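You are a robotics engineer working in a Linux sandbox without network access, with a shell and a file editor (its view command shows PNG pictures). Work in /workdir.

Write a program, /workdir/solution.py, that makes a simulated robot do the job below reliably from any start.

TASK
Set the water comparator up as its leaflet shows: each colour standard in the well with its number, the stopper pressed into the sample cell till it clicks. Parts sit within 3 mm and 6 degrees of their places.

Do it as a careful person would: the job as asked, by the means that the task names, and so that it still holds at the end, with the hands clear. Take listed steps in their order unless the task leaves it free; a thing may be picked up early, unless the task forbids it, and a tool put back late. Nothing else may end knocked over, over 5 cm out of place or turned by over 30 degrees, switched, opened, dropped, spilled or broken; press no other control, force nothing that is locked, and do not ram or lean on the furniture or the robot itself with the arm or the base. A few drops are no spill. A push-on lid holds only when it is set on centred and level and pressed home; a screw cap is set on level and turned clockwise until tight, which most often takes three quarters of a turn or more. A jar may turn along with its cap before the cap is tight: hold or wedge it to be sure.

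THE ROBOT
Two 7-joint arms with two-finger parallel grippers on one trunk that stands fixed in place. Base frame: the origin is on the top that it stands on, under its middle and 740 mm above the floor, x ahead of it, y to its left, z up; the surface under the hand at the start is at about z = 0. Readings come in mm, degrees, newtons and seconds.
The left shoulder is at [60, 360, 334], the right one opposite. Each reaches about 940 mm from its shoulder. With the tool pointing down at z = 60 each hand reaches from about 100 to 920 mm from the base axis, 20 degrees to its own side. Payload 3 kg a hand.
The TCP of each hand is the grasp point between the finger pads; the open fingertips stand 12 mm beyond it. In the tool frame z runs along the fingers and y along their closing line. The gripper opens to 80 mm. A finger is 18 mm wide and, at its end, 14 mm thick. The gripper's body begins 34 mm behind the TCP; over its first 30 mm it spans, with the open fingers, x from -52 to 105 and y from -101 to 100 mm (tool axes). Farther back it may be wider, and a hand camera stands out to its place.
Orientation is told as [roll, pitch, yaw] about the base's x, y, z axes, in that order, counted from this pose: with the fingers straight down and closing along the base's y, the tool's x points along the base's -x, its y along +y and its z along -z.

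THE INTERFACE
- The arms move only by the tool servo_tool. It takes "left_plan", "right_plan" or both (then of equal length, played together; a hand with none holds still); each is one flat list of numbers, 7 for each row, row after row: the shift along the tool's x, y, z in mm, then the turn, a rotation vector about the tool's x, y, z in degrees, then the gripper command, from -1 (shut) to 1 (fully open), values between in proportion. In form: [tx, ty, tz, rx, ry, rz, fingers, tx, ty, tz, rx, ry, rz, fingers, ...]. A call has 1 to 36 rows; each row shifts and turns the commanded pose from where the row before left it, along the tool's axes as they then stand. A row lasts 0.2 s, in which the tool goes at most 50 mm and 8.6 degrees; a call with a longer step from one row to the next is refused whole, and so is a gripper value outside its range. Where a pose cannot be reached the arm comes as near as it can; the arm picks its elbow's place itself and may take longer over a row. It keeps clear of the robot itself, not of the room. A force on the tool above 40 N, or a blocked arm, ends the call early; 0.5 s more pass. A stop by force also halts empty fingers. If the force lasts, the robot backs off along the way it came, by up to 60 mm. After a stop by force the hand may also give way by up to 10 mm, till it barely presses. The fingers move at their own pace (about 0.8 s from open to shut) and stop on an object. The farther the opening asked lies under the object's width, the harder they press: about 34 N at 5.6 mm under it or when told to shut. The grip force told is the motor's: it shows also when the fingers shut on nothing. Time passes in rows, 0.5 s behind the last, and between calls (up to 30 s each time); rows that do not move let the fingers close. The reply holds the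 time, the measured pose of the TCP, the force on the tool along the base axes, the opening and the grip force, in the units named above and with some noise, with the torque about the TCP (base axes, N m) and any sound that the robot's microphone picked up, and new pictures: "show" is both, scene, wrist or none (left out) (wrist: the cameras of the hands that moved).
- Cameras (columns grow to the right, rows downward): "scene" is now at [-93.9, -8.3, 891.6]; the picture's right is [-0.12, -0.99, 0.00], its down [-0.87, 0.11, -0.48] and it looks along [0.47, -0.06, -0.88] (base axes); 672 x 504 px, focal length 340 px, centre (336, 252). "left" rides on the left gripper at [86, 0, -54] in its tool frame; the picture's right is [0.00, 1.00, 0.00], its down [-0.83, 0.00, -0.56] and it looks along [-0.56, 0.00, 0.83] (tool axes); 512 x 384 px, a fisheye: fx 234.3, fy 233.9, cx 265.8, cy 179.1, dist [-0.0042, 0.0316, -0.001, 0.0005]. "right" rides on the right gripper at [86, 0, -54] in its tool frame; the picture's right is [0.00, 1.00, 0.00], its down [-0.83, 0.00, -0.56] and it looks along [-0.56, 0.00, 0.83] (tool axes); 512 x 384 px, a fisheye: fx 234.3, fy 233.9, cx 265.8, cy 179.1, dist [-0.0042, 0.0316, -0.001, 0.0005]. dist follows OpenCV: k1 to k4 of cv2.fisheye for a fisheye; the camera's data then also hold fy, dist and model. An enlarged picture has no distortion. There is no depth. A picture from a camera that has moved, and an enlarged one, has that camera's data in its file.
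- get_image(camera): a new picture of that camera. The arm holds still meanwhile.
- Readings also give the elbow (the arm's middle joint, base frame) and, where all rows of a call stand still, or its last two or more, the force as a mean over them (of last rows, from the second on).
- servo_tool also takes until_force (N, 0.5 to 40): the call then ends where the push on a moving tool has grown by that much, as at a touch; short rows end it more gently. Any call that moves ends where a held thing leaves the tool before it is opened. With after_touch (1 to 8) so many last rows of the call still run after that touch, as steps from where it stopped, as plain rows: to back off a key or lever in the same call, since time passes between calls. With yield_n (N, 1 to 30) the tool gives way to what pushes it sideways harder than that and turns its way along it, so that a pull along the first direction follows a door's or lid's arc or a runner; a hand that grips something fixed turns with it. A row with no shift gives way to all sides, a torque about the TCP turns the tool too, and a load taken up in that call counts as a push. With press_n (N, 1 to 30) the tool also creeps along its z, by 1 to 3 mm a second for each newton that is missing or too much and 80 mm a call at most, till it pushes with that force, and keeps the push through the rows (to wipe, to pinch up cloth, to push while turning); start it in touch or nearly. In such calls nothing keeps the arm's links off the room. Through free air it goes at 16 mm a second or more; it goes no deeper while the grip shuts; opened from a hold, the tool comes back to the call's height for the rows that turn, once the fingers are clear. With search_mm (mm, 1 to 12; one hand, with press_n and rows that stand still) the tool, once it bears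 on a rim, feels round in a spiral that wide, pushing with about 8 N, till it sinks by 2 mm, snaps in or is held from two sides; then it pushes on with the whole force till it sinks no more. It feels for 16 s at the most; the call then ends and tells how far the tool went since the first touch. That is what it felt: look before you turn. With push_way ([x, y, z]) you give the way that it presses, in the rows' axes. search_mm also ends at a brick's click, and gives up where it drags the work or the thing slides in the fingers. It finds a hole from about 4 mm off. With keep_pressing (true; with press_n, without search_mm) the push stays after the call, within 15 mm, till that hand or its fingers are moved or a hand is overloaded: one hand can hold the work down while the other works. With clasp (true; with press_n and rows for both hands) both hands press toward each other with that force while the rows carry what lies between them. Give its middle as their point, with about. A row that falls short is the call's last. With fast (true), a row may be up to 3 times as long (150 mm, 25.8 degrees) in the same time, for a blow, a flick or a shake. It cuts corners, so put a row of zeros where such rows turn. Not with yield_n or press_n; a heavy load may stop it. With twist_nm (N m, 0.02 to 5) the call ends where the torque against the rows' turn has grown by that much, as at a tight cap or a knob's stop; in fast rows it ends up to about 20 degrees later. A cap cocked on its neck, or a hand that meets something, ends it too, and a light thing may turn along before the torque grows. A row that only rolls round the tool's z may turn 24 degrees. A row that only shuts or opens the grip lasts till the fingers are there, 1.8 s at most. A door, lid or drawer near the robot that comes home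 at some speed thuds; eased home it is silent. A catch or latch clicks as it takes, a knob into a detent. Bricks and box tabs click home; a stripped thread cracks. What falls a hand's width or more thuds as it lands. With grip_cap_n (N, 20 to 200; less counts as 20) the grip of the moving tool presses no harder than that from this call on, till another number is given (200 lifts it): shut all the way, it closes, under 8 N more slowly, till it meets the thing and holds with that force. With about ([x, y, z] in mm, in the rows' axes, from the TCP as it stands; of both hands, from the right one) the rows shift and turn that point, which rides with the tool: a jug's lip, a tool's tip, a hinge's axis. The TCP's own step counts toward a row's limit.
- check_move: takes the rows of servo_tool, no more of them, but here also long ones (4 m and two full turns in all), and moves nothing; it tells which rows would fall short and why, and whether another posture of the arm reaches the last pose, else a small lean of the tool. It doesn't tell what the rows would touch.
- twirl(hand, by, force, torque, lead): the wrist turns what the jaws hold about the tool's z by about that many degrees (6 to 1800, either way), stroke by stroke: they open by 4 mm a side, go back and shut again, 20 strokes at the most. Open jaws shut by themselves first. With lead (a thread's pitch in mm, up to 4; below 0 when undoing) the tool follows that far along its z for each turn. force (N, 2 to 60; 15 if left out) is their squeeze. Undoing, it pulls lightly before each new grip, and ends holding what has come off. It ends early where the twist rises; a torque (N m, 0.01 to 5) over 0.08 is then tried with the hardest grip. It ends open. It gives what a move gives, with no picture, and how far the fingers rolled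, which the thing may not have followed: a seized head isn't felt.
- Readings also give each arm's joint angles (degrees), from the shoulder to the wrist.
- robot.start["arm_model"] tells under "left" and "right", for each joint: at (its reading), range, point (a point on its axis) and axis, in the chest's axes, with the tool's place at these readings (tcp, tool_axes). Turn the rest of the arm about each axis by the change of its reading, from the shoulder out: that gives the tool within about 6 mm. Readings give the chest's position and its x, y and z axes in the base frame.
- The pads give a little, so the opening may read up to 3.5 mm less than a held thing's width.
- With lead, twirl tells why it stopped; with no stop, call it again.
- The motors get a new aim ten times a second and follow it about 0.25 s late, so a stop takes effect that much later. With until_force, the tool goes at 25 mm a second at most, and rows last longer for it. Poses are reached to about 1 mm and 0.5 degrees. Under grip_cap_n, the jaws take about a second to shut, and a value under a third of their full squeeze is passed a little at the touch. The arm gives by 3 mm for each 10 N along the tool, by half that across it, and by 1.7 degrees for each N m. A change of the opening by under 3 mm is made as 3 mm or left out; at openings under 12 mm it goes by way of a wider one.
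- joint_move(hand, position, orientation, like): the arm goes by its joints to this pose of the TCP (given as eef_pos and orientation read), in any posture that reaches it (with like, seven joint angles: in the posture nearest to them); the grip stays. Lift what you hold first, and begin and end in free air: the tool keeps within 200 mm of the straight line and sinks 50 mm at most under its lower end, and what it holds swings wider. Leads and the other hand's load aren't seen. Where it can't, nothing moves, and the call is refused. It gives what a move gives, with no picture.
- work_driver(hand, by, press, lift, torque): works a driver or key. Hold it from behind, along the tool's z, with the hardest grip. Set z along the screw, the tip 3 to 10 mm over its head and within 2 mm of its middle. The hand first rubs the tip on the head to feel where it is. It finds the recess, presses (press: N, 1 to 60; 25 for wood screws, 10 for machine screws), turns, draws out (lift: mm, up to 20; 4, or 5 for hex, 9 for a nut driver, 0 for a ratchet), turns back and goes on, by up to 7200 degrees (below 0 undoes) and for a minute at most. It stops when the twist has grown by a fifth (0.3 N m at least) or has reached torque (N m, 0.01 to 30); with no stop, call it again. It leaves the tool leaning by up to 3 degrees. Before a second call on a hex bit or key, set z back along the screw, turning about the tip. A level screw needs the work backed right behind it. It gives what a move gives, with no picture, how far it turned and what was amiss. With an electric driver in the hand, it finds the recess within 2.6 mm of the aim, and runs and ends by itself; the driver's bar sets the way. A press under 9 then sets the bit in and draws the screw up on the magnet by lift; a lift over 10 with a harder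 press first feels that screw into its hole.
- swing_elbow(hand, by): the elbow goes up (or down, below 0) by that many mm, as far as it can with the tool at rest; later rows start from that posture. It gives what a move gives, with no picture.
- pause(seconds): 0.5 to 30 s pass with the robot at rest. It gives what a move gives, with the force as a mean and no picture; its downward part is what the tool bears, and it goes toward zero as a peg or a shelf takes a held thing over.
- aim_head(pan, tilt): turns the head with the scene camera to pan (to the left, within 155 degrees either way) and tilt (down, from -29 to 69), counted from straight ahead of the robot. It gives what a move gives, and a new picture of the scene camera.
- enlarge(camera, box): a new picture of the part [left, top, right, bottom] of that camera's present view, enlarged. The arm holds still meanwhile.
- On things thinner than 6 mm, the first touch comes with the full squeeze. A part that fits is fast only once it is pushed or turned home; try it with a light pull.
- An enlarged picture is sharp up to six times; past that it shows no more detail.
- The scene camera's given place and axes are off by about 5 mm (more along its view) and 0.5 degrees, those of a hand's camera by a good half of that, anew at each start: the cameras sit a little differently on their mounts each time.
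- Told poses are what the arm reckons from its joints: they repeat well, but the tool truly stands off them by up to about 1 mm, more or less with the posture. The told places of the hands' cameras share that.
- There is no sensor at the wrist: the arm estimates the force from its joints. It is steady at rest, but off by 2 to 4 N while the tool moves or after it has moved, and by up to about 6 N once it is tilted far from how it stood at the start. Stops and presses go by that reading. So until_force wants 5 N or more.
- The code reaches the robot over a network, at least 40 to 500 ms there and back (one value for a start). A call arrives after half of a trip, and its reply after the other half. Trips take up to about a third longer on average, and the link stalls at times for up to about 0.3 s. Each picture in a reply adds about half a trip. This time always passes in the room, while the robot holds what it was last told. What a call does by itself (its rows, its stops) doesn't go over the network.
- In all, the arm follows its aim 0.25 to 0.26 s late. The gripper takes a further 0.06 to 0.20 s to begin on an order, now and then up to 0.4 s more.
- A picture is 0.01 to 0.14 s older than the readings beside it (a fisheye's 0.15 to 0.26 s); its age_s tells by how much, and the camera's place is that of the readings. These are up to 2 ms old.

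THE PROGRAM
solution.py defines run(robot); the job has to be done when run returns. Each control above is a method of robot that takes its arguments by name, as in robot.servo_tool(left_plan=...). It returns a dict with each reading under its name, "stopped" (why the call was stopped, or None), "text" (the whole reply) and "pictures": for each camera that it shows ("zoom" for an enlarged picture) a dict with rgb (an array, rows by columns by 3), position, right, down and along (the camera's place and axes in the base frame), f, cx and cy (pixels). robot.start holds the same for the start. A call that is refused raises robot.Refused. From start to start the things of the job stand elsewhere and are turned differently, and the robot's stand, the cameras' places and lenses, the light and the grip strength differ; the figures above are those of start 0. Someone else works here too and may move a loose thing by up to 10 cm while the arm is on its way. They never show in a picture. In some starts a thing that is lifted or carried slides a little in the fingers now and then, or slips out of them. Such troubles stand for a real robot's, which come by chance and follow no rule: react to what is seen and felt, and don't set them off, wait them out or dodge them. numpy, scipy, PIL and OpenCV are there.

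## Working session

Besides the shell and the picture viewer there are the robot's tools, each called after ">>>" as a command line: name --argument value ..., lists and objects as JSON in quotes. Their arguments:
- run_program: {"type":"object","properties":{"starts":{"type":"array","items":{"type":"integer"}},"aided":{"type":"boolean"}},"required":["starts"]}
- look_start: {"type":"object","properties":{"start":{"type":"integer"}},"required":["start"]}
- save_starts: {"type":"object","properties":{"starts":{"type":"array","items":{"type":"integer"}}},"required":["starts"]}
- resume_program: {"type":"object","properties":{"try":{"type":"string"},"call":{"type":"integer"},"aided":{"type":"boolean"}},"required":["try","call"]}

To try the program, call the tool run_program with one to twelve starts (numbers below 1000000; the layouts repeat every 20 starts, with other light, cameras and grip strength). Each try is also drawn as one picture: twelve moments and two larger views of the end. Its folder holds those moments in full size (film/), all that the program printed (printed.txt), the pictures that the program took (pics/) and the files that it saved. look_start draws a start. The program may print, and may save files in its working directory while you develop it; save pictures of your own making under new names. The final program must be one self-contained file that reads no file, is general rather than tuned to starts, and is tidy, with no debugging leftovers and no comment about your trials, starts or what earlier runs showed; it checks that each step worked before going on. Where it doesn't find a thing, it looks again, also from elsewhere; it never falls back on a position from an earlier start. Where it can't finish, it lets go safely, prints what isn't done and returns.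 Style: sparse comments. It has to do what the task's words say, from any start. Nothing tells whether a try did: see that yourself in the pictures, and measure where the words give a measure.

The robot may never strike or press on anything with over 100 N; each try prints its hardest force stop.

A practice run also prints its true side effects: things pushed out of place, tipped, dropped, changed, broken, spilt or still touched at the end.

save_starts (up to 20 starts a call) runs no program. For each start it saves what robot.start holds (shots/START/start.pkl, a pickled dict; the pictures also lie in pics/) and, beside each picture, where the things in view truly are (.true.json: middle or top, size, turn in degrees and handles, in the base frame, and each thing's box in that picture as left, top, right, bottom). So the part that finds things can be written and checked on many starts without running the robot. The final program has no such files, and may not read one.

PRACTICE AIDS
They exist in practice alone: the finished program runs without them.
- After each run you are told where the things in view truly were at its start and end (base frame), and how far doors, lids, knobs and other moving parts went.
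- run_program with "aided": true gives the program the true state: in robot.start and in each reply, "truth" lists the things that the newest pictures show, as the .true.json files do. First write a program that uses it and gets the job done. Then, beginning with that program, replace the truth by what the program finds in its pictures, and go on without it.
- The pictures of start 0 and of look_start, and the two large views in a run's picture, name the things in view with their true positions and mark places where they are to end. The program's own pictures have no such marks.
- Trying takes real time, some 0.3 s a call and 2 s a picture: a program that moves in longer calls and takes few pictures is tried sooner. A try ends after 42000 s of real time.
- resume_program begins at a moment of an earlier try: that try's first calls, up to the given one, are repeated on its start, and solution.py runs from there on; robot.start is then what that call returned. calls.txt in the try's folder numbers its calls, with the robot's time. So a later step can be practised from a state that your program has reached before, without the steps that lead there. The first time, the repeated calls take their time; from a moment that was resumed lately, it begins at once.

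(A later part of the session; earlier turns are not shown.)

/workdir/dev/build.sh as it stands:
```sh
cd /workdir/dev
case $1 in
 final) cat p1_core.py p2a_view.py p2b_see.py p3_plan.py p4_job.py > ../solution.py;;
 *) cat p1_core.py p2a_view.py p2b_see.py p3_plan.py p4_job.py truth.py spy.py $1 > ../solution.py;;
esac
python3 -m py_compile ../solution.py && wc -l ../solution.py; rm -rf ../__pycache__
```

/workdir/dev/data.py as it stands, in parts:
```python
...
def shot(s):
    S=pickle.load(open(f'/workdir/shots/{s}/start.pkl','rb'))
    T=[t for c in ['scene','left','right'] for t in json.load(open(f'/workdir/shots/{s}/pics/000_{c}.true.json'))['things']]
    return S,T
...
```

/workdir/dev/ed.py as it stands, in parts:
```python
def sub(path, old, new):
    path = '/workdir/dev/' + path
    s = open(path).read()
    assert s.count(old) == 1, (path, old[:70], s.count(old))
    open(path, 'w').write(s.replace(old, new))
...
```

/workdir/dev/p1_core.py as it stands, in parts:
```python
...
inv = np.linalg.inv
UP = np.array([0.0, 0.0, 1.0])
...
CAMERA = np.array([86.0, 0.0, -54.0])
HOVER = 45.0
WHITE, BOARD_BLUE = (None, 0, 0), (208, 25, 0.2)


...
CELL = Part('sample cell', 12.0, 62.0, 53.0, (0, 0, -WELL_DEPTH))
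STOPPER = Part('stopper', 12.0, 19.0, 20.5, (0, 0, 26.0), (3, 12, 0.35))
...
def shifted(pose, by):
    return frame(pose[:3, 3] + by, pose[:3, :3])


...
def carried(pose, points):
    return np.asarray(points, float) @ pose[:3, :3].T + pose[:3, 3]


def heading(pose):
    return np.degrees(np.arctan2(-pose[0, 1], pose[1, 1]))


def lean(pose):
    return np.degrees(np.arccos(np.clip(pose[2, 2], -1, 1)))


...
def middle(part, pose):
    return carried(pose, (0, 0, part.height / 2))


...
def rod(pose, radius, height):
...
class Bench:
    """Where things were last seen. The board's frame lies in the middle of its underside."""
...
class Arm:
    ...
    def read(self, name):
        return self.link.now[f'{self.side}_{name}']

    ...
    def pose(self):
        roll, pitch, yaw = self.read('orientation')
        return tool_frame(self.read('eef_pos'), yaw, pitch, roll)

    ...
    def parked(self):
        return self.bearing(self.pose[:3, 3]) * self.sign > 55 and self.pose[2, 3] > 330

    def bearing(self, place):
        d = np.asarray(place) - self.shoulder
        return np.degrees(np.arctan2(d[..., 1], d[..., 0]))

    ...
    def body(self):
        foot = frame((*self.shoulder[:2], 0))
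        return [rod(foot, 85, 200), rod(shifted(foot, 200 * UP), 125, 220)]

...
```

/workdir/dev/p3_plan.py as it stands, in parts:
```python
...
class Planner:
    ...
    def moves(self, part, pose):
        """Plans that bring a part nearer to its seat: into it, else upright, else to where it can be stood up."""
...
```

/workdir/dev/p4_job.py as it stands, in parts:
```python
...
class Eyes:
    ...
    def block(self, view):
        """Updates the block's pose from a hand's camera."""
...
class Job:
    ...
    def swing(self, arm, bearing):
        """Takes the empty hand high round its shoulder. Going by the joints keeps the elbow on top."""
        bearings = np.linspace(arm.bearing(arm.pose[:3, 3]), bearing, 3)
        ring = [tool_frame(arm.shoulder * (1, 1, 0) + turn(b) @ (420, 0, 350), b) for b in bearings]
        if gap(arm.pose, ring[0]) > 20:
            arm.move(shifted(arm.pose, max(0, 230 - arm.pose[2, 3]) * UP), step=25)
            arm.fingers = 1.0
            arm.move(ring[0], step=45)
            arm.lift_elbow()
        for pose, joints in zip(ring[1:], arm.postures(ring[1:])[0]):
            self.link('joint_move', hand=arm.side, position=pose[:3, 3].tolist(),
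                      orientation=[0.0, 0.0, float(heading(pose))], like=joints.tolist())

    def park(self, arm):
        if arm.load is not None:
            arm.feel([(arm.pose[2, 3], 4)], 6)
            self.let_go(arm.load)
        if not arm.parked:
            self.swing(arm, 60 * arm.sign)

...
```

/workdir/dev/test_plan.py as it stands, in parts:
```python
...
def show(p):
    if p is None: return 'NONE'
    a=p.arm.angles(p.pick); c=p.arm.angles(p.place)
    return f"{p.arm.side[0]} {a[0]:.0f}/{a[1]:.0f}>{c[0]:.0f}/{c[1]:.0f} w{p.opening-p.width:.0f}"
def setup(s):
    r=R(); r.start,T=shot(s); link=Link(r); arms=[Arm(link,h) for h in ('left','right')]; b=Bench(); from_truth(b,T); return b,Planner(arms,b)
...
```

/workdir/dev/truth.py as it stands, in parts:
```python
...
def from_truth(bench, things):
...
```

```bash
cd /workdir; cat dev/spy.py dev/truth.py dev/data.py dev/sum.sh dev/show.py dev/ed.py
```

```text
# ---- dev instrumentation
import sys, pickle, time, traceback
np.set_printoptions(suppress=True, precision=1, linewidth=200)
_run, REC, TRUTH = run, [], {}
def _truth(part):
    t = TRUTH.get(part.name)
    return t and true_pose(part, t)
def _err(part, pose):
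    T = _truth(part)
    return '' if T is None or pose is None else f'err {middle(part, pose) - middle(part, T)} ax {np.degrees(np.arccos(np.clip(pose[:3,2] @ T[:3,2], -1, 1))):.0f}'
_call = Link.__call__
def _spy(self, control, **a):
    r = _call(self, control, **a)
    self.n = getattr(self, 'n', 0) + 1
    for t in r.get('truth', []): TRUTH[t['name'].replace(' colour', '').replace('cell stopper', 'stopper')] = t
    ex = [l[:110] for l in r['text'].split('\n') if l and 'joints allow' not in l and 'stops so far' not in l and not l.startswith(('t:', 'left_', 'right_', 'chest', 'head pan'))]
    if control in ('servo_tool', 'check_move') and (ex and ('fall short' in r['text'] or control == 'servo_tool') or 'until_force' in a or 'press_n' in a):
        s = 'left' if 'left_plan' in a else 'right'
        print(f'      #{self.n} {control}', self.now['t'], s, self.now[s + '_eef_pos'], 'F', self.now[s + '_contact_force'], 'w', self.now[s + '_grip_width'], ex or '')
    for cam, p in r.get('pictures', {}).items():
        q = {k: v for k, v in p.items() if k != 'rgb'}; q['png'] = cv2.imencode('.png', p['rgb'])[1]
        REC.append(dict(n=self.n, tag=sys._getframe(1).f_code.co_name, cam=cam, pic=q, truth=dict(TRUTH), now={k: v for k, v in self.now.items() if k.startswith(('left_', 'right_'))}))
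    return r
Link.__call__ = _spy
def _wrap(cls, name, say):
    f = getattr(cls, name)
    def g(self, *a, **k):
        t0 = time.process_time(); r = f(self, *a, **k); dt = time.process_time() - t0
        s = say(self, r, *a)
        if s: print(f'  [{len(REC) - 1}]', name, s, f'({dt:.0f}s)' if dt > 3 else ''); sys.stdout.flush()
        return r
    setattr(cls, name, g)
_d = lambda part, p: 'None' if p is None else f'{middle(part, p)} lean {lean(p):.0f}'
_wrap(Eyes, 'best', lambda s, r, v, part, g, reach: len(g) and (len(v[0].rgb) == 384 or r[1] < 0.9) and f'{part.name} n{len(g)} {_d(part, r[0])} fit {r[1]:.2f} {_err(part, r[0])}')
_wrap(Eyes, 'block', lambda s, r, v: f'{s.bench.block[:3, 3]} {heading(s.bench.block):.2f}')
_wrap(Eyes, 'overview', lambda s, r: f'board {s.bench.board[:2, 3]} block {s.bench.block[:3, 3]} {heading(s.bench.block):.2f}')
_wrap(Job, 'choose', lambda s, p, part: f'=== {part.name} {p.arm.side} {p.arm.angles(p.pick)[:2].round()} > {p.arm.angles(p.place)[:2].round()} slack {p.opening - p.width} to {_d(part, p.target)} #{s.link.n}')
_wrap(Job, 'check', lambda s, r, v, part: f'{part.name} {s.bench.parts[part][:3, 3] - s.bench.seat(part)[:3, 3]} done {part in s.done}')
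_wrap(Job, 'sink', lambda s, r, p: f'height {s.height(p):.1f}')
_wrap(Job, 'slide_in', lambda s, r, p, a: f'{r} height {s.height(p):.1f}')
_wrap(Job, 'clear_for', lambda s, r, a: abs(a.read('joint angles')[2]) > 20 and f'j {a.read("joint angles")}')
_wrap(Job, 'press', lambda s, r, p: f'height {s.height(p):.1f} {s.link.sounds}')
_wrap(Job, 'push_home', lambda s, r, p: f'{p.name} {s.link.sounds}')
_wrap(Job, 'take_stock', lambda s, r, v: 'missing ' + str([p.name for p in PARTS if p not in s.bench.parts]) + ' done %d' % len(s.done))
_in = Eyes.in_hand
def _in2(self, views, plan):
    h = plan.hold.copy(); _in(self, views, plan)
    print(f'  [{len(REC) - 1}] in_hand moved', (plan.hold - h)[:3, 3], f'{angle_between(h, plan.hold):.1f}deg', _err(plan.part, plan.arm.pose @ plan.hold))
Eyes.in_hand = _in2
def run(robot):
    out = sys.stdout; sys.stdout = open('log.txt', 'w')
    try: _run(robot)
    except Exception: traceback.print_exc(file=sys.stdout)
    finally:
        pickle.dump(REC, open('records.pkl', 'wb')); sys.stdout.close(); sys.stdout = out
        print(*[l for l in open('log.txt') if not l.startswith(' ')][-8:], sep='')


def true_pose(part, t):
    c = np.array(t['centre'], float)
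    if part.length:
        R = turn(t['yaw'], 0, t['tilt'])
    else:
        R = turn(t['yaw'], 0, t['tilt'])
    return frame(c - R[:, 2] * part.height / 2, R)


def from_truth(bench, things):
    T = {t['name'].replace(' colour', '').replace('cell stopper', 'stopper'): t for t in things}
    if 'blue parts board' in T:
        t = T['blue parts board']; bench.board = frame((*t['centre'][:2], 0), turn(t['yaw'] + 90))
    elif bench.board is None:
        bench.board = frame(np.array(T['opal screen']['centre']) * (1, 1, 0) - (95, -200, 0))
    if 'comparator block' in T:
        t = T['comparator block']; bench.block = frame((*t['centre'][:2], 52), turn(t['yaw'] + 90)) @ frame((-10, 0, 0))
    elif bench.block is None:
        bench.block = bench.board @ frame((-43, 0, 52))
    if 'comparator leaflet' in T:
        t = T['comparator leaflet']; bench.leaflet = frame((*t['centre'][:2], 0), turn(t['yaw'] + 90)) @ frame((-97, 0, 0), turn(0, 29))
    for part in PARTS:
        if part.name in T:
            bench.parts[part] = true_pose(part, T[part.name])
    return T
import pickle, glob, json, time, sys
for _f in ('p1_core','p2a_view','p2b_see','p3_plan','truth'):
    try: exec(open(f'/workdir/dev/{_f}.py').read())
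    except FileNotFoundError: pass
def records(run):
    R = pickle.load(open(f'/workdir/runs/{run}/records.pkl', 'rb'))
    for r in R: r['pic']['rgb'] = cv2.imdecode(r['pic'].pop('png'), 1); r['side'] = r.get('of', r['cam'])
    return R
def tool_of(r, side=None):
    side = side or r['side']; a = r['now'][side + '_orientation']
    return tool_frame(r['now'][side + '_eef_pos'], a[2], a[1], a[0])
RUNS = sorted(d.split('/')[-2] for d in glob.glob('/workdir/runs/*/records.pkl') if d.split('/')[-2][:3] in ('009', '010'))
def draw(view, pts, im=None, col=(0, 255, 0), k=1):
    if im is None: im = cv2.resize(view.rgb, None, fx=k, fy=k, interpolation=cv2.INTER_CUBIC)
    for u, v in (view.pixels(np.asarray(pts, float).reshape(-1, 3)) + 0.5) * k - 0.5:
        if abs(u) < 9000 and abs(v) < 9000: cv2.circle(im, (int(round(u * 8)), int(round(v * 8))), 8, col, -1, cv2.LINE_AA, 3)
    return im
def sheet(ims, cols=3, w=448, out='/workdir/pics/a.png'):
    ims = [cv2.resize(i, (w, w * 3 // 4), interpolation=cv2.INTER_AREA) for i in ims]
    ims += [np.zeros_like(ims[0])] * (-len(ims) % cols)
    cv2.imwrite(out, np.vstack([np.hstack(ims[i:i + cols]) for i in range(0, len(ims), cols)])[..., ::-1])
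np.set_printoptions(suppress=True,linewidth=200,precision=2)
def shot(s):
    S=pickle.load(open(f'/workdir/shots/{s}/start.pkl','rb'))
    T=[t for c in ['scene','left','right'] for t in json.load(open(f'/workdir/shots/{s}/pics/000_{c}.true.json'))['things']]
    return S,T
def hand_view(r, off):
    return View(r['pic'], tool_of(r)@off)
def offsets(R):
    return {r['cam']:fit_pads(View(r['pic']),tool_of(r),80)[0] for r in R if r['tag']=='fingers' and r['cam']!='zoom'}
def mosaic(R,i=0):
    views=[View(r['pic']) for r in R[i:i+4]]; b=Bench(); from_truth(b,R[i]['truth'].values()); c=b.board[:2,3]
    return top_view(views,c-(260,540),c+(190,540),1/1.3), b
exec(open('/workdir/dev/p4_job.py').read())
def mounts(R):
    M = {}
    for r in R[:4]:
        m, fit = fit_pads(View(r['pic']), tool_of(r), 80)
        if fit > M.get(r['cam'], (0, -1))[1]: M[r['cam']] = m, fit
    return {k: v[0] for k, v in M.items()}
def bench_of(r):
    b = Bench(); from_truth(b, r['truth'].values()); return b
# usage: sh dev/sum.sh 014  -> one-line digests of a batch's logs
for d in /workdir/runs/$1_*; do
 echo "$(basename $d): picks $(grep -c '===' $d/log.txt) sinks $(grep -c 'sink height' $d/log.txt) slide $(grep 'slide_in' $d/log.txt | awk '{printf "%s/%s ", $3, $5}') press $(grep 'press height' $d/log.txt | awk '{printf "%s ", $4}') short $(grep -c 'fall short' $d/log.txt) search $(grep -c 'sank\|spiral\|felt' $d/log.txt) limit $(grep -c 'passed its limit' $d/log.txt) push $(grep -c push_home $d/log.txt) j3 $(grep -c 'clear_for' $d/log.txt) | $(grep -v '^ ' $d/log.txt | sort | uniq -c | tr -s ' ' | tr '\n' ';' | cut -c1-260)"
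done
exec(open('/workdir/dev/data.py').read())
run=sys.argv[1]; R=records(run)
idx=[int(a) for a in sys.argv[2:]]
ims=[]
for i in idx:
    im=np.ascontiguousarray(R[i]['pic']['rgb']); cv2.putText(im,str(i),(5,20),0,0.7,(255,255,0),2); ims.append(im)
sheet(ims,cols=2 if len(ims)<=4 else 3,w=512 if len(ims)<=4 else 448)
def sub(path, old, new):
    path = '/workdir/dev/' + path
    s = open(path).read()
    assert s.count(old) == 1, (path, old[:70], s.count(old))
    open(path, 'w').write(s.replace(old, new))
def between(path, start, end, new):
    path = '/workdir/dev/' + path
    s = open(path).read()
    assert s.count(start) == 1, (path, start, s.count(start))
    a = s.index(start); b = s.index(end, a + len(start)) if end else len(s)
    open(path, 'w').write(s[:a] + new + s[b:])
```

```bash
cd /workdir; cat dev/x_bound.py | head -60; grep -v '^      ' runs/014_start9/log.txt | head -40 | cut -c1-220; grep 'fall short' runs/014_start9/log.txt | head -3 | cut -c1-400
```

```text
import re
def _run(robot):
    job = Job(robot); L, R = job.arms
    Link.__call__ = _call
    for a in job.arms: job.park(a)
    out = []
    for arm, other in ((L, R), (R, L)):
        job.swing(arm, -50 * arm.sign)
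        for parkb in (60, 90, 120, 35):
            job.swing(other, parkb * other.sign)
            for phi in (-15, 15, 45):
                row = []
                for z, yaw, tilt in ((60, 0, 0), (150, 0, 0), (60, 90, 0), (60, 45, 0), (60, 0, 20), (150, 0, 20)):
                    d = turn(phi * arm.sign)[:, 0]
                    def P(r, zz=z):
                        Rt = Rotation.from_rotvec(np.cross(UP, d) * tilt, degrees=True).as_matrix()
                        return frame(other.shoulder * (1, 1, 0) + d * r + zz * UP, Rt @ turn(-yaw * arm.sign) @ DOWN)
                    rs = np.arange(330, 90, -10)
                    pre = arm.line(arm.pose, P(rs[0]), 400, 60)
                    t = job.link('check_move', **{arm.side + '_plan': arm.rows(pre + [P(r) for r in rs[1:]])})['text']
                    m = re.search(r'\(row (\d+): ([^;]*); short by ([\d.]+)', t)
                    k = int(m[1]) - len(pre) if m else None
                    row.append('ok' if m is None else f'{rs[k] if k >= 0 else "pre"}{"" if "other arm" in m[2] else "*" + m[2][:14]}')
                print(arm.side, 'park', parkb, 'phi', phi, *row); sys.stdout.flush()
        job.swing(other, 60 * other.sign); job.swing(arm, 60 * arm.sign)
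    print(other.read('joint angles'))
  [7] overview board [347.  -5.] block [301.4  -4.9  60.2] -0.02 
  [8] block [304.4  -0.5  51. ] -0.28 
  [8] best stopper n1 [308.2   1.5  86.5] lean 0 fit 0.10 err [-64.8 326.5  64.5] ax 0 
  [8] best sample cell n1 [295.   -0.6  54. ] lean 0 fit 0.41 err [ 13.  348.4  11. ] ax 0 
  [8] take_stock missing [] done 0 (10s)
neither hand can take the sample cell; looking again
  [12] overview board [345.3  -0.6] block [304.3  -0.5  51.2] -0.28 
  [12] best stopper n1 [310.9   2.4  86.7] lean 0 fit -0.18 err [-62.1 327.4  64.7] ax 0 
  [12] best sample cell n1 [295.1  -0.7  54.2] lean 0 fit 0.42 err [ 13.1 348.3  11.2] ax 0 
  [12] take_stock missing [] done 0 (9s)
neither hand can take the sample cell; looking again
  [16] overview board [345.4  -0.6] block [304.3  -0.5  51.2] -0.28 
  [16] best stopper n1 [311.5   0.2  86.7] lean 0 fit -0.18 err [-61.5 325.2  64.7] ax 0 
  [16] best sample cell n1 [294.9  -0.6  54.2] lean 0 fit 0.39 err [ 12.9 348.4  11.2] ax 0 
  [16] take_stock missing [] done 0 (9s)
neither hand can take the sample cell; looking again
  [20] overview board [345.4  -0.5] block [304.3  -0.5  51.2] -0.27 
  [20] best stopper n1 [311.6   2.3  86.7] lean 0 fit -0.18 err [-61.4 327.3  64.7] ax 0 
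  [20] best sample cell n1 [295.1  -0.8  54.2] lean 0 fit 0.43 err [ 13.1 348.2  11.2] ax 0 
  [20] take_stock missing [] done 0 (8s)
neither hand can take the sample cell; looking again
  [24] overview board [345.4  -0.5] block [304.3  -0.5  51.3] -0.28 
  [24] best stopper n1 [311.3  -0.4  86.8] lean 0 fit -0.18 err [-61.7 324.6  64.8] ax 0 
  [24] best sample cell n1 [295.1  -1.   54.3] lean 0 fit 0.41 err [ 13.1 348.   11.3] ax 0 
  [24] take_stock missing [] done 0 (10s)
neither hand can take the sample cell; looking again
  [28] overview board [345.3  -0.7] block [304.3  -0.5  51.3] -0.28 
  [28] best stopper n1 [311.6   0.7  86.8] lean 0 fit -0.18 err [-61.4 325.7  64.8] ax 0 
  [28] best sample cell n1 [295.   -0.7  54.3] lean 0 fit 0.41 err [ 13.  348.3  11.3] ax 0 
  [28] take_stock missing [] done 0 (10s)
neither hand can take the sample cell; looking again
  [32] overview board [345.4  -0.6] block [304.3  -0.5  51.3] -0.28 
  [32] best stopper n1 [311.5   1.8  86.8] lean 0 fit -0.19 err [-61.5 326.8  64.8] ax 0 
  [32] best sample cell n1 [294.9  -0.5  54.3] lean 0 fit 0.43 err [ 12.9 348.5  11.3] ax 0 
  [32] take_stock missing [] done 0 (9s)
neither hand can take the sample cell; looking again
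  [36] overview board [345.3  -0.5] block [304.3  -0.5  51.2] -0.28 
  [36] best stopper n1 [311.5   0.3  86.7] lean 0 fit -0.18 err [-61.5 325.3  64.7] ax 0 
  [36] best sample cell n1 [295.2  -0.8  54.2] lean 0 fit 0.40 err [ 13.2 348.2  11.2] ax 0 
  [36] take_stock missing [] done 0 (10s)
      #21 check_move 30.0 left [300.7, -3.8, 170.0] F [0.1, -0.2, -0.4] w 80.1 ['left hand would fall short: row 1, 2, 3 (row 1: the arm would meet the other arm; short by 37.0 mm and 5.0 deg']
      #22 check_move 30.0 left [300.7, -3.8, 170.0] F [0.1, -0.2, -0.4] w 80.1 ['left hand would fall short: row 1, 2, 3 (row 1: the arm would meet the other arm; short by 37.0 mm and 5.0 deg']
      #23 check_move 30.0 left [300.7, -3.8, 170.0] F [0.1, -0.2, -0.4] w 80.1 ['left hand would fall short: row 4, 5, 6 (row 4: the arm would meet the other arm; short by 28.0 mm and 11.0 de']
```

```bash
cd /workdir; cat > dev/t20.py <<'E'
exec(open('/workdir/dev/data.py').read())
for s in range(20):
    S,T=shot(s); b=Bench(); D=from_truth(b,T)
    f=lambda p: '   -    ' if p not in b.parts else f'{middle(p,b.parts[p])} {lean(b.parts[p]):.0f}'
    print(s,'board',b.board[:2,3],f'{heading(b.board):.0f}','blk',carried(inv(b.board),b.block[:3,3])[:2],f'{heading(b.block):.0f}','cell',f(CELL),'stop',f(STOPPER))
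E
python3 dev/t20.py
```

```text
0 board [347.   0.] -0 blk [-43.   0.] -0 cell [ 317. -313.   43.] 0 stop [ 410. -258.   22.] 0
1 board [347.   0.] -0 blk [-43.   0.] -0 cell [ 199. -124.   31.] 0 stop [ 336. -309.   22.] 0
2 board [347.   0.] -0 blk [-43.   0.] -0 cell [ 238. -127.   43.] 0 stop [ 395. -254.   22.] 0
3 board [347. -50.] -0 blk [-43.   0.] -0 cell [ 226. -281.   43.] 0 stop [ 409. -286.   22.] 0
4 board [347. -50.] -0 blk [-43.   0.] -0 cell [ 285. -274.   43.] 0 stop [ 397. -353.   22.] 0
5 board [347.  50.] -0 blk [-43.   0.] -0 cell [ 270. -145.   43.] 0 stop [ 345. -214.   22.] 0
6 board [ 297. -100.] -0 blk [-43.   0.] -0 cell [ 265. -323.   43.] 0 stop [ 280. -438.   22.] 0
7 board [347.  50.] -0 blk [-43.   0.] -0 cell [ 259. -291.   43.] 0 stop [ 403. -223.   22.] 0
8 board [347.   0.] -0 blk [-43.   0.] -0 cell [ 227. -284.   43.] 0 stop [ 331. -337.   22.] 0
9 board [347.   0.] -0 blk [-43.   0.] -0 cell [ 282. -349.   43.] 0 stop [ 373. -325.   22.] 0
10 board [347. 100.] -0 blk [-43.   0.] -0 cell [ 236. -130.   43.] 0 stop [ 393. -209.   22.] 0
11 board [347.   0.] -0 blk [-43.   0.] -0 cell [ 228. -141.   43.] 0 stop [ 381. -334.   22.] 0
12 board [347.   0.] -0 blk [-43.   0.] -0 cell [ 278. -189.   43.] 0 stop [ 386. -349.   22.] 0
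13 board [347.   0.] -0 blk [-43.   0.] -0 cell [ 173. -112.   12.] 90 stop [ 358. -326.   22.] 0
14 board [347.  50.] -0 blk [-43.   0.] -0 cell [ 225. -160.   43.] 0 stop [ 380. -269.   22.] 0
15 board [347.   0.] -0 blk [-43.   0.] -0 cell [ 223. -268.   43.] 0 stop [ 387. -308.   22.] 0
16 board [297.  50.] -0 blk [-43.   0.] -0 cell [ 207. -237.   43.] 0 stop [ 344. -253.   22.] 0
17 board [347. -50.] -0 blk [-43.   0.] -0 cell [ 296. -393.   43.] 0 stop [ 407. -292.   22.] 0
18 board [347.   0.] -0 blk [-43.   0.] -0 cell [ 254. -291.   43.] 0 stop [ 393. -308.   22.] 0
19 board [347. -50.] -0 blk [-43.   0.] -0 cell [ 319. -415.   31.] 0 stop [ 393. -368.   22.] 0
```

```bash
cd /workdir; python3 - <<'E'
exec(open('dev/ed.py').read())
sub('p1_core.py', "return self.bearing(self.pose[:3, 3]) * self.sign > 55 and self.pose[2, 3] > 330", "return self.bearing(self.pose[:3, 3]) * self.sign > PARK - 5 and self.pose[2, 3] > 330")
sub('p1_core.py', "HOVER = 45.0\n", "HOVER = 45.0\nPARK = 115.0\n")
sub('p1_core.py', "return [rod(foot, 85, 200), rod(shifted(foot, 200 * UP), 125, 220)]", "return [rod(foot, 105, 200), rod(shifted(foot, 200 * UP), 120, 220)]")
sub('p4_job.py', "        bearings = np.linspace(arm.bearing(arm.pose[:3, 3]), bearing, 3)\n", "        start = arm.bearing(arm.pose[:3, 3])\n        bearings = np.linspace(start, bearing, int(abs(bearing - start) // 65) + 2)\n")
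sub('p4_job.py', "self.swing(arm, 60 * arm.sign)", "self.swing(arm, PARK * arm.sign)")
E
cat dev/test_plan.py; python3 -c "
exec(open('/workdir/dev/data.py').read())
S,T=shot(0); print(S['arm_model']['left']['range'], S['arm_model']['right']['range'])"
```

```text
exec(open('/workdir/dev/data.py').read())
class R: pass
def show(p):
    if p is None: return 'NONE'
    a=p.arm.angles(p.pick); c=p.arm.angles(p.place)
    return f"{p.arm.side[0]} {a[0]:.0f}/{a[1]:.0f}>{c[0]:.0f}/{c[1]:.0f} w{p.opening-p.width:.0f}"
def setup(s):
    r=R(); r.start,T=shot(s); link=Link(r); arms=[Arm(link,h) for h in ('left','right')]; b=Bench(); from_truth(b,T); return b,Planner(arms,b)
if __name__=='__main__':
  for s in map(int,sys.argv[1:]):
    b,P=setup(s); out=[]; t0=time.time()
    for part in PARTS:
        pose=b.parts[part]
        p=next(P.plans(part,pose,P.seats(part) if lean(pose)<10 else P.spots(part,pose[:3,3],[0])),None)
        out.append(part.name[:2]+' '+show(p)); b.parts[part]=b.seat(part)
    print(s,'|'.join(out),f'{time.time()-t0:.0f}s')
[[-164.0, 164.0], [-99.0, 99.0], [-164.0, 164.0], [6.0, 174.0], [-164.0, 164.0], [-33.0, 179.0], [-209.0, 119.0]] [[-164.0, 164.0], [-99.0, 99.0], [-164.0, 164.0], [6.0, 174.0], [-164.0, 164.0], [-33.0, 179.0], [-209.0, 119.0]]
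```

```bash
cd /workdir; (python3 dev/test_plan.py 0 1 2 3 4 5 6 7 8 9 > /tmp/a.txt 2>&1 &  python3 dev/test_plan.py 10 11 12 13 14 15 16 17 18 19 > /tmp/b.txt 2>&1; wait); cat /tmp/a.txt /tmp/b.txt | cut -c1-230
```

```text
0 sa l 0/0>-0/0 w18|st l -180/25>-15/25 w18|or r 0/0>0/0 w18|ye r 0/0>0/0 w18|gr r 0/0>0/0 w18|te r 0/0>0/0 w18|bl r 0/12>0/12 w18|pu r 0/12>0/12 w18|op l -90/0>-90/0 w18 3s
1 sa l 0/0>-0/0 w18|st l 0/0>-0/0 w18|or r 0/0>0/0 w18|ye r 0/0>0/0 w18|gr r 0/0>0/0 w18|te r 0/0>0/0 w18|bl r 0/12>0/12 w18|pu r 0/12>0/12 w18|op l -90/0>-90/0 w18 3s
2 sa l 0/0>-0/0 w18|st l -165/12>-15/12 w18|or r 0/0>0/0 w18|ye r 0/0>0/0 w18|gr r 0/0>0/0 w18|te r 0/0>0/0 w18|bl r 0/12>0/12 w18|pu r 0/12>0/12 w18|op l -90/0>-90/0 w18 3s
3 sa l -120/-12>-15/-12 w18|st l -180/25>-15/25 w18|or r 0/0>0/0 w18|ye r 0/0>0/0 w18|gr r 0/0>0/0 w18|te r 0/12>0/12 w18|bl r 0/12>0/12 w18|pu r 0/25>0/25 w18|op l -90/0>-90/0 w18 3s
4 sa l 0/0>-0/0 w18|st l -150/0>-15/0 w18|or r 0/0>0/0 w18|ye r 0/0>0/0 w18|gr r 0/0>0/0 w18|te r 0/12>0/12 w18|bl l 0/12>-0/12 w18|pu r 0/25>0/25 w18|op l -90/0>-90/0 w18 3s
5 sa l -0/0>-0/0 w18|st l 0/0>-0/0 w18|or r 0/0>0/0 w18|ye r 30/0>30/0 w18|gr r 0/0>0/0 w18|te r 0/0>0/0 w18|bl r 0/0>0/0 w18|pu r 0/0>0/0 w18|op r 90/0>90/0 w18 2s
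6 sa l -150/0>-15/0 w18|st l -105/-25>-45/-25 w18|or r 0/0>0/0 w18|ye r 0/0>0/0 w18|gr l 0/12>-0/12 w18|te l -15/25>-15/25 w18|bl l -15/25>-15/25 w18|pu l -15/25>-15/25 w18|op l -90/0>-90/0 w18 3s
7 sa l -15/12>-15/12 w18|st l -150/12>-15/12 w18|or r 0/0>0/0 w18|ye r 30/0>30/0 w18|gr r 0/0>0/0 w18|te r 0/0>0/0 w18|bl r 0/0>0/0 w18|pu r 0/0>0/0 w18|op r 90/0>90/0 w18 2s
8 sa l -120/-12>-0/-12 w18|st l 0/0>0/0 w18|or r 0/0>0/0 w18|ye r 0/0>0/0 w18|gr r 0/0>0/0 w18|te r 0/0>0/0 w18|bl r 0/12>0/12 w18|pu r 0/12>0/12 w18|op l -90/0>-90/0 w18 2s
9 sa l -30/0>-15/0 w18|st l 0/0>-0/0 w18|or r 0/0>0/0 w18|ye r 0/0>0/0 w18|gr r 0/0>0/0 w18|te r 0/0>0/0 w18|bl r 0/12>0/12 w18|pu r 0/12>0/12 w18|op l -90/0>-90/0 w18 2s
10 sa l -15/12>-15/12 w18|st l -105/12>-15/12 w18|or r 0/0>0/0 w18|ye r 30/0>30/0 w18|gr r 0/0>0/0 w18|te r 0/0>0/0 w18|bl r 15/-12>15/-12 w18|pu r 15/0>15/0 w18|op r 90/0>90/0 w18 3s
11 sa l 0/0>0/0 w18|st l -0/0>0/0 w18|or r 0/0>0/0 w18|ye r 0/0>0/0 w18|gr r 0/0>0/0 w18|te r 0/0>0/0 w18|bl r 0/12>0/12 w18|pu r 0/12>0/12 w18|op l -90/0>-90/0 w18 2s
12 sa l -0/0>0/0 w18|st l -0/0>0/0 w18|or r 0/0>0/0 w18|ye r 0/0>0/0 w18|gr r 0/0>0/0 w18|te r 0/0>0/0 w18|bl r 0/12>0/12 w18|pu r 0/12>0/12 w18|op l -90/0>-90/0 w18 2s
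13 sa NONE|st l 0/0>0/0 w18|or r 0/0>0/0 w18|ye r 0/0>0/0 w18|gr r 0/0>0/0 w18|te r 0/0>0/0 w18|bl r 0/12>0/12 w18|pu r 0/12>0/12 w18|op l -90/0>-90/0 w18 5s
14 sa l 0/0>0/0 w18|st l -0/0>0/0 w18|or r 0/0>0/0 w18|ye r 30/0>30/0 w18|gr r 0/0>0/0 w18|te r 0/0>0/0 w18|bl r 0/0>0/0 w18|pu r 0/0>0/0 w18|op r 90/0>90/0 w18 2s
15 sa l -150/0>-15/0 w18|st l 0/-12>0/-12 w18|or r 0/0>0/0 w18|ye r 0/0>0/0 w18|gr r 0/0>0/0 w18|te r 0/0>0/0 w18|bl r 0/12>0/12 w18|pu r 0/12>0/12 w18|op l -90/0>-90/0 w18 3s
16 sa l -0/25>0/25 w18|st l -120/12>-15/12 w18|or r 0/0>0/0 w18|ye r -45/35>-45/35 w18|gr r 0/0>0/0 w18|te r 0/12>0/12 w18|bl r 0/0>0/0 w18|pu r 0/35>0/35 w18|op r 90/0>90/0 w18 2s
17 sa l -0/0>-0/0 w18|st l -180/25>-15/25 w18|or r 0/0>0/0 w18|ye r 0/0>0/0 w18|gr r 0/0>0/0 w18|te r 0/12>0/12 w18|bl r 0/12>0/12 w18|pu r 0/25>0/25 w18|op l -90/0>-90/0 w18 3s
18 sa l -135/0>-15/0 w18|st l -0/-12>-0/-12 w18|or r 0/0>0/0 w18|ye r 0/0>0/0 w18|gr r 0/0>0/0 w18|te r 0/0>0/0 w18|bl r 0/12>0/12 w18|pu r 0/12>0/12 w18|op l -90/0>-90/0 w18 2s
19 sa l -45/-12>-15/-12 w18|st l -15/-12>-15/-12 w18|or r 0/0>0/0 w18|ye r 0/0>0/0 w18|gr r 0/0>0/0 w18|te r 0/12>0/12 w18|bl r 0/12>0/12 w18|pu r 0/25>0/25 w18|op l -90/0>-90/0 w18 3s
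```

```bash
cd /workdir; cat > dev/t21.py <<'E'
exec(open('/workdir/dev/test_plan.py').read().split("if __name__")[0])
b,P=setup(13); t0=time.time()
for p in islice(P.moves(CELL,b.parts[CELL]),6): print(show(p), middle(CELL,p.target), lean(p.target), time.time()-t0)
E
python3 dev/t21.py; sh dev/build.sh
```

```text
l 5/0>0/0 w18 [ 257. -210.   27.] 89.99999999999999 8.465417861938477
l -175/0>-180/0 w18 [ 257. -210.   27.] 89.99999999999999 8.480963230133057
l 5/0>-90/-0 w18 [ 257. -210.   27.] 89.99999999999999 8.48401689529419
l 5/10>0/10 w18 [ 257. -210.   27.] 89.99999999999999 8.498972415924072
l -175/10>-180/10 w18 [ 257. -210.   27.] 89.99999999999999 8.517083644866943
l 5/10>-90/10 w18 [ 257. -210.   27.] 89.99999999999999 8.52009892463684
1656 ../solution.py
```

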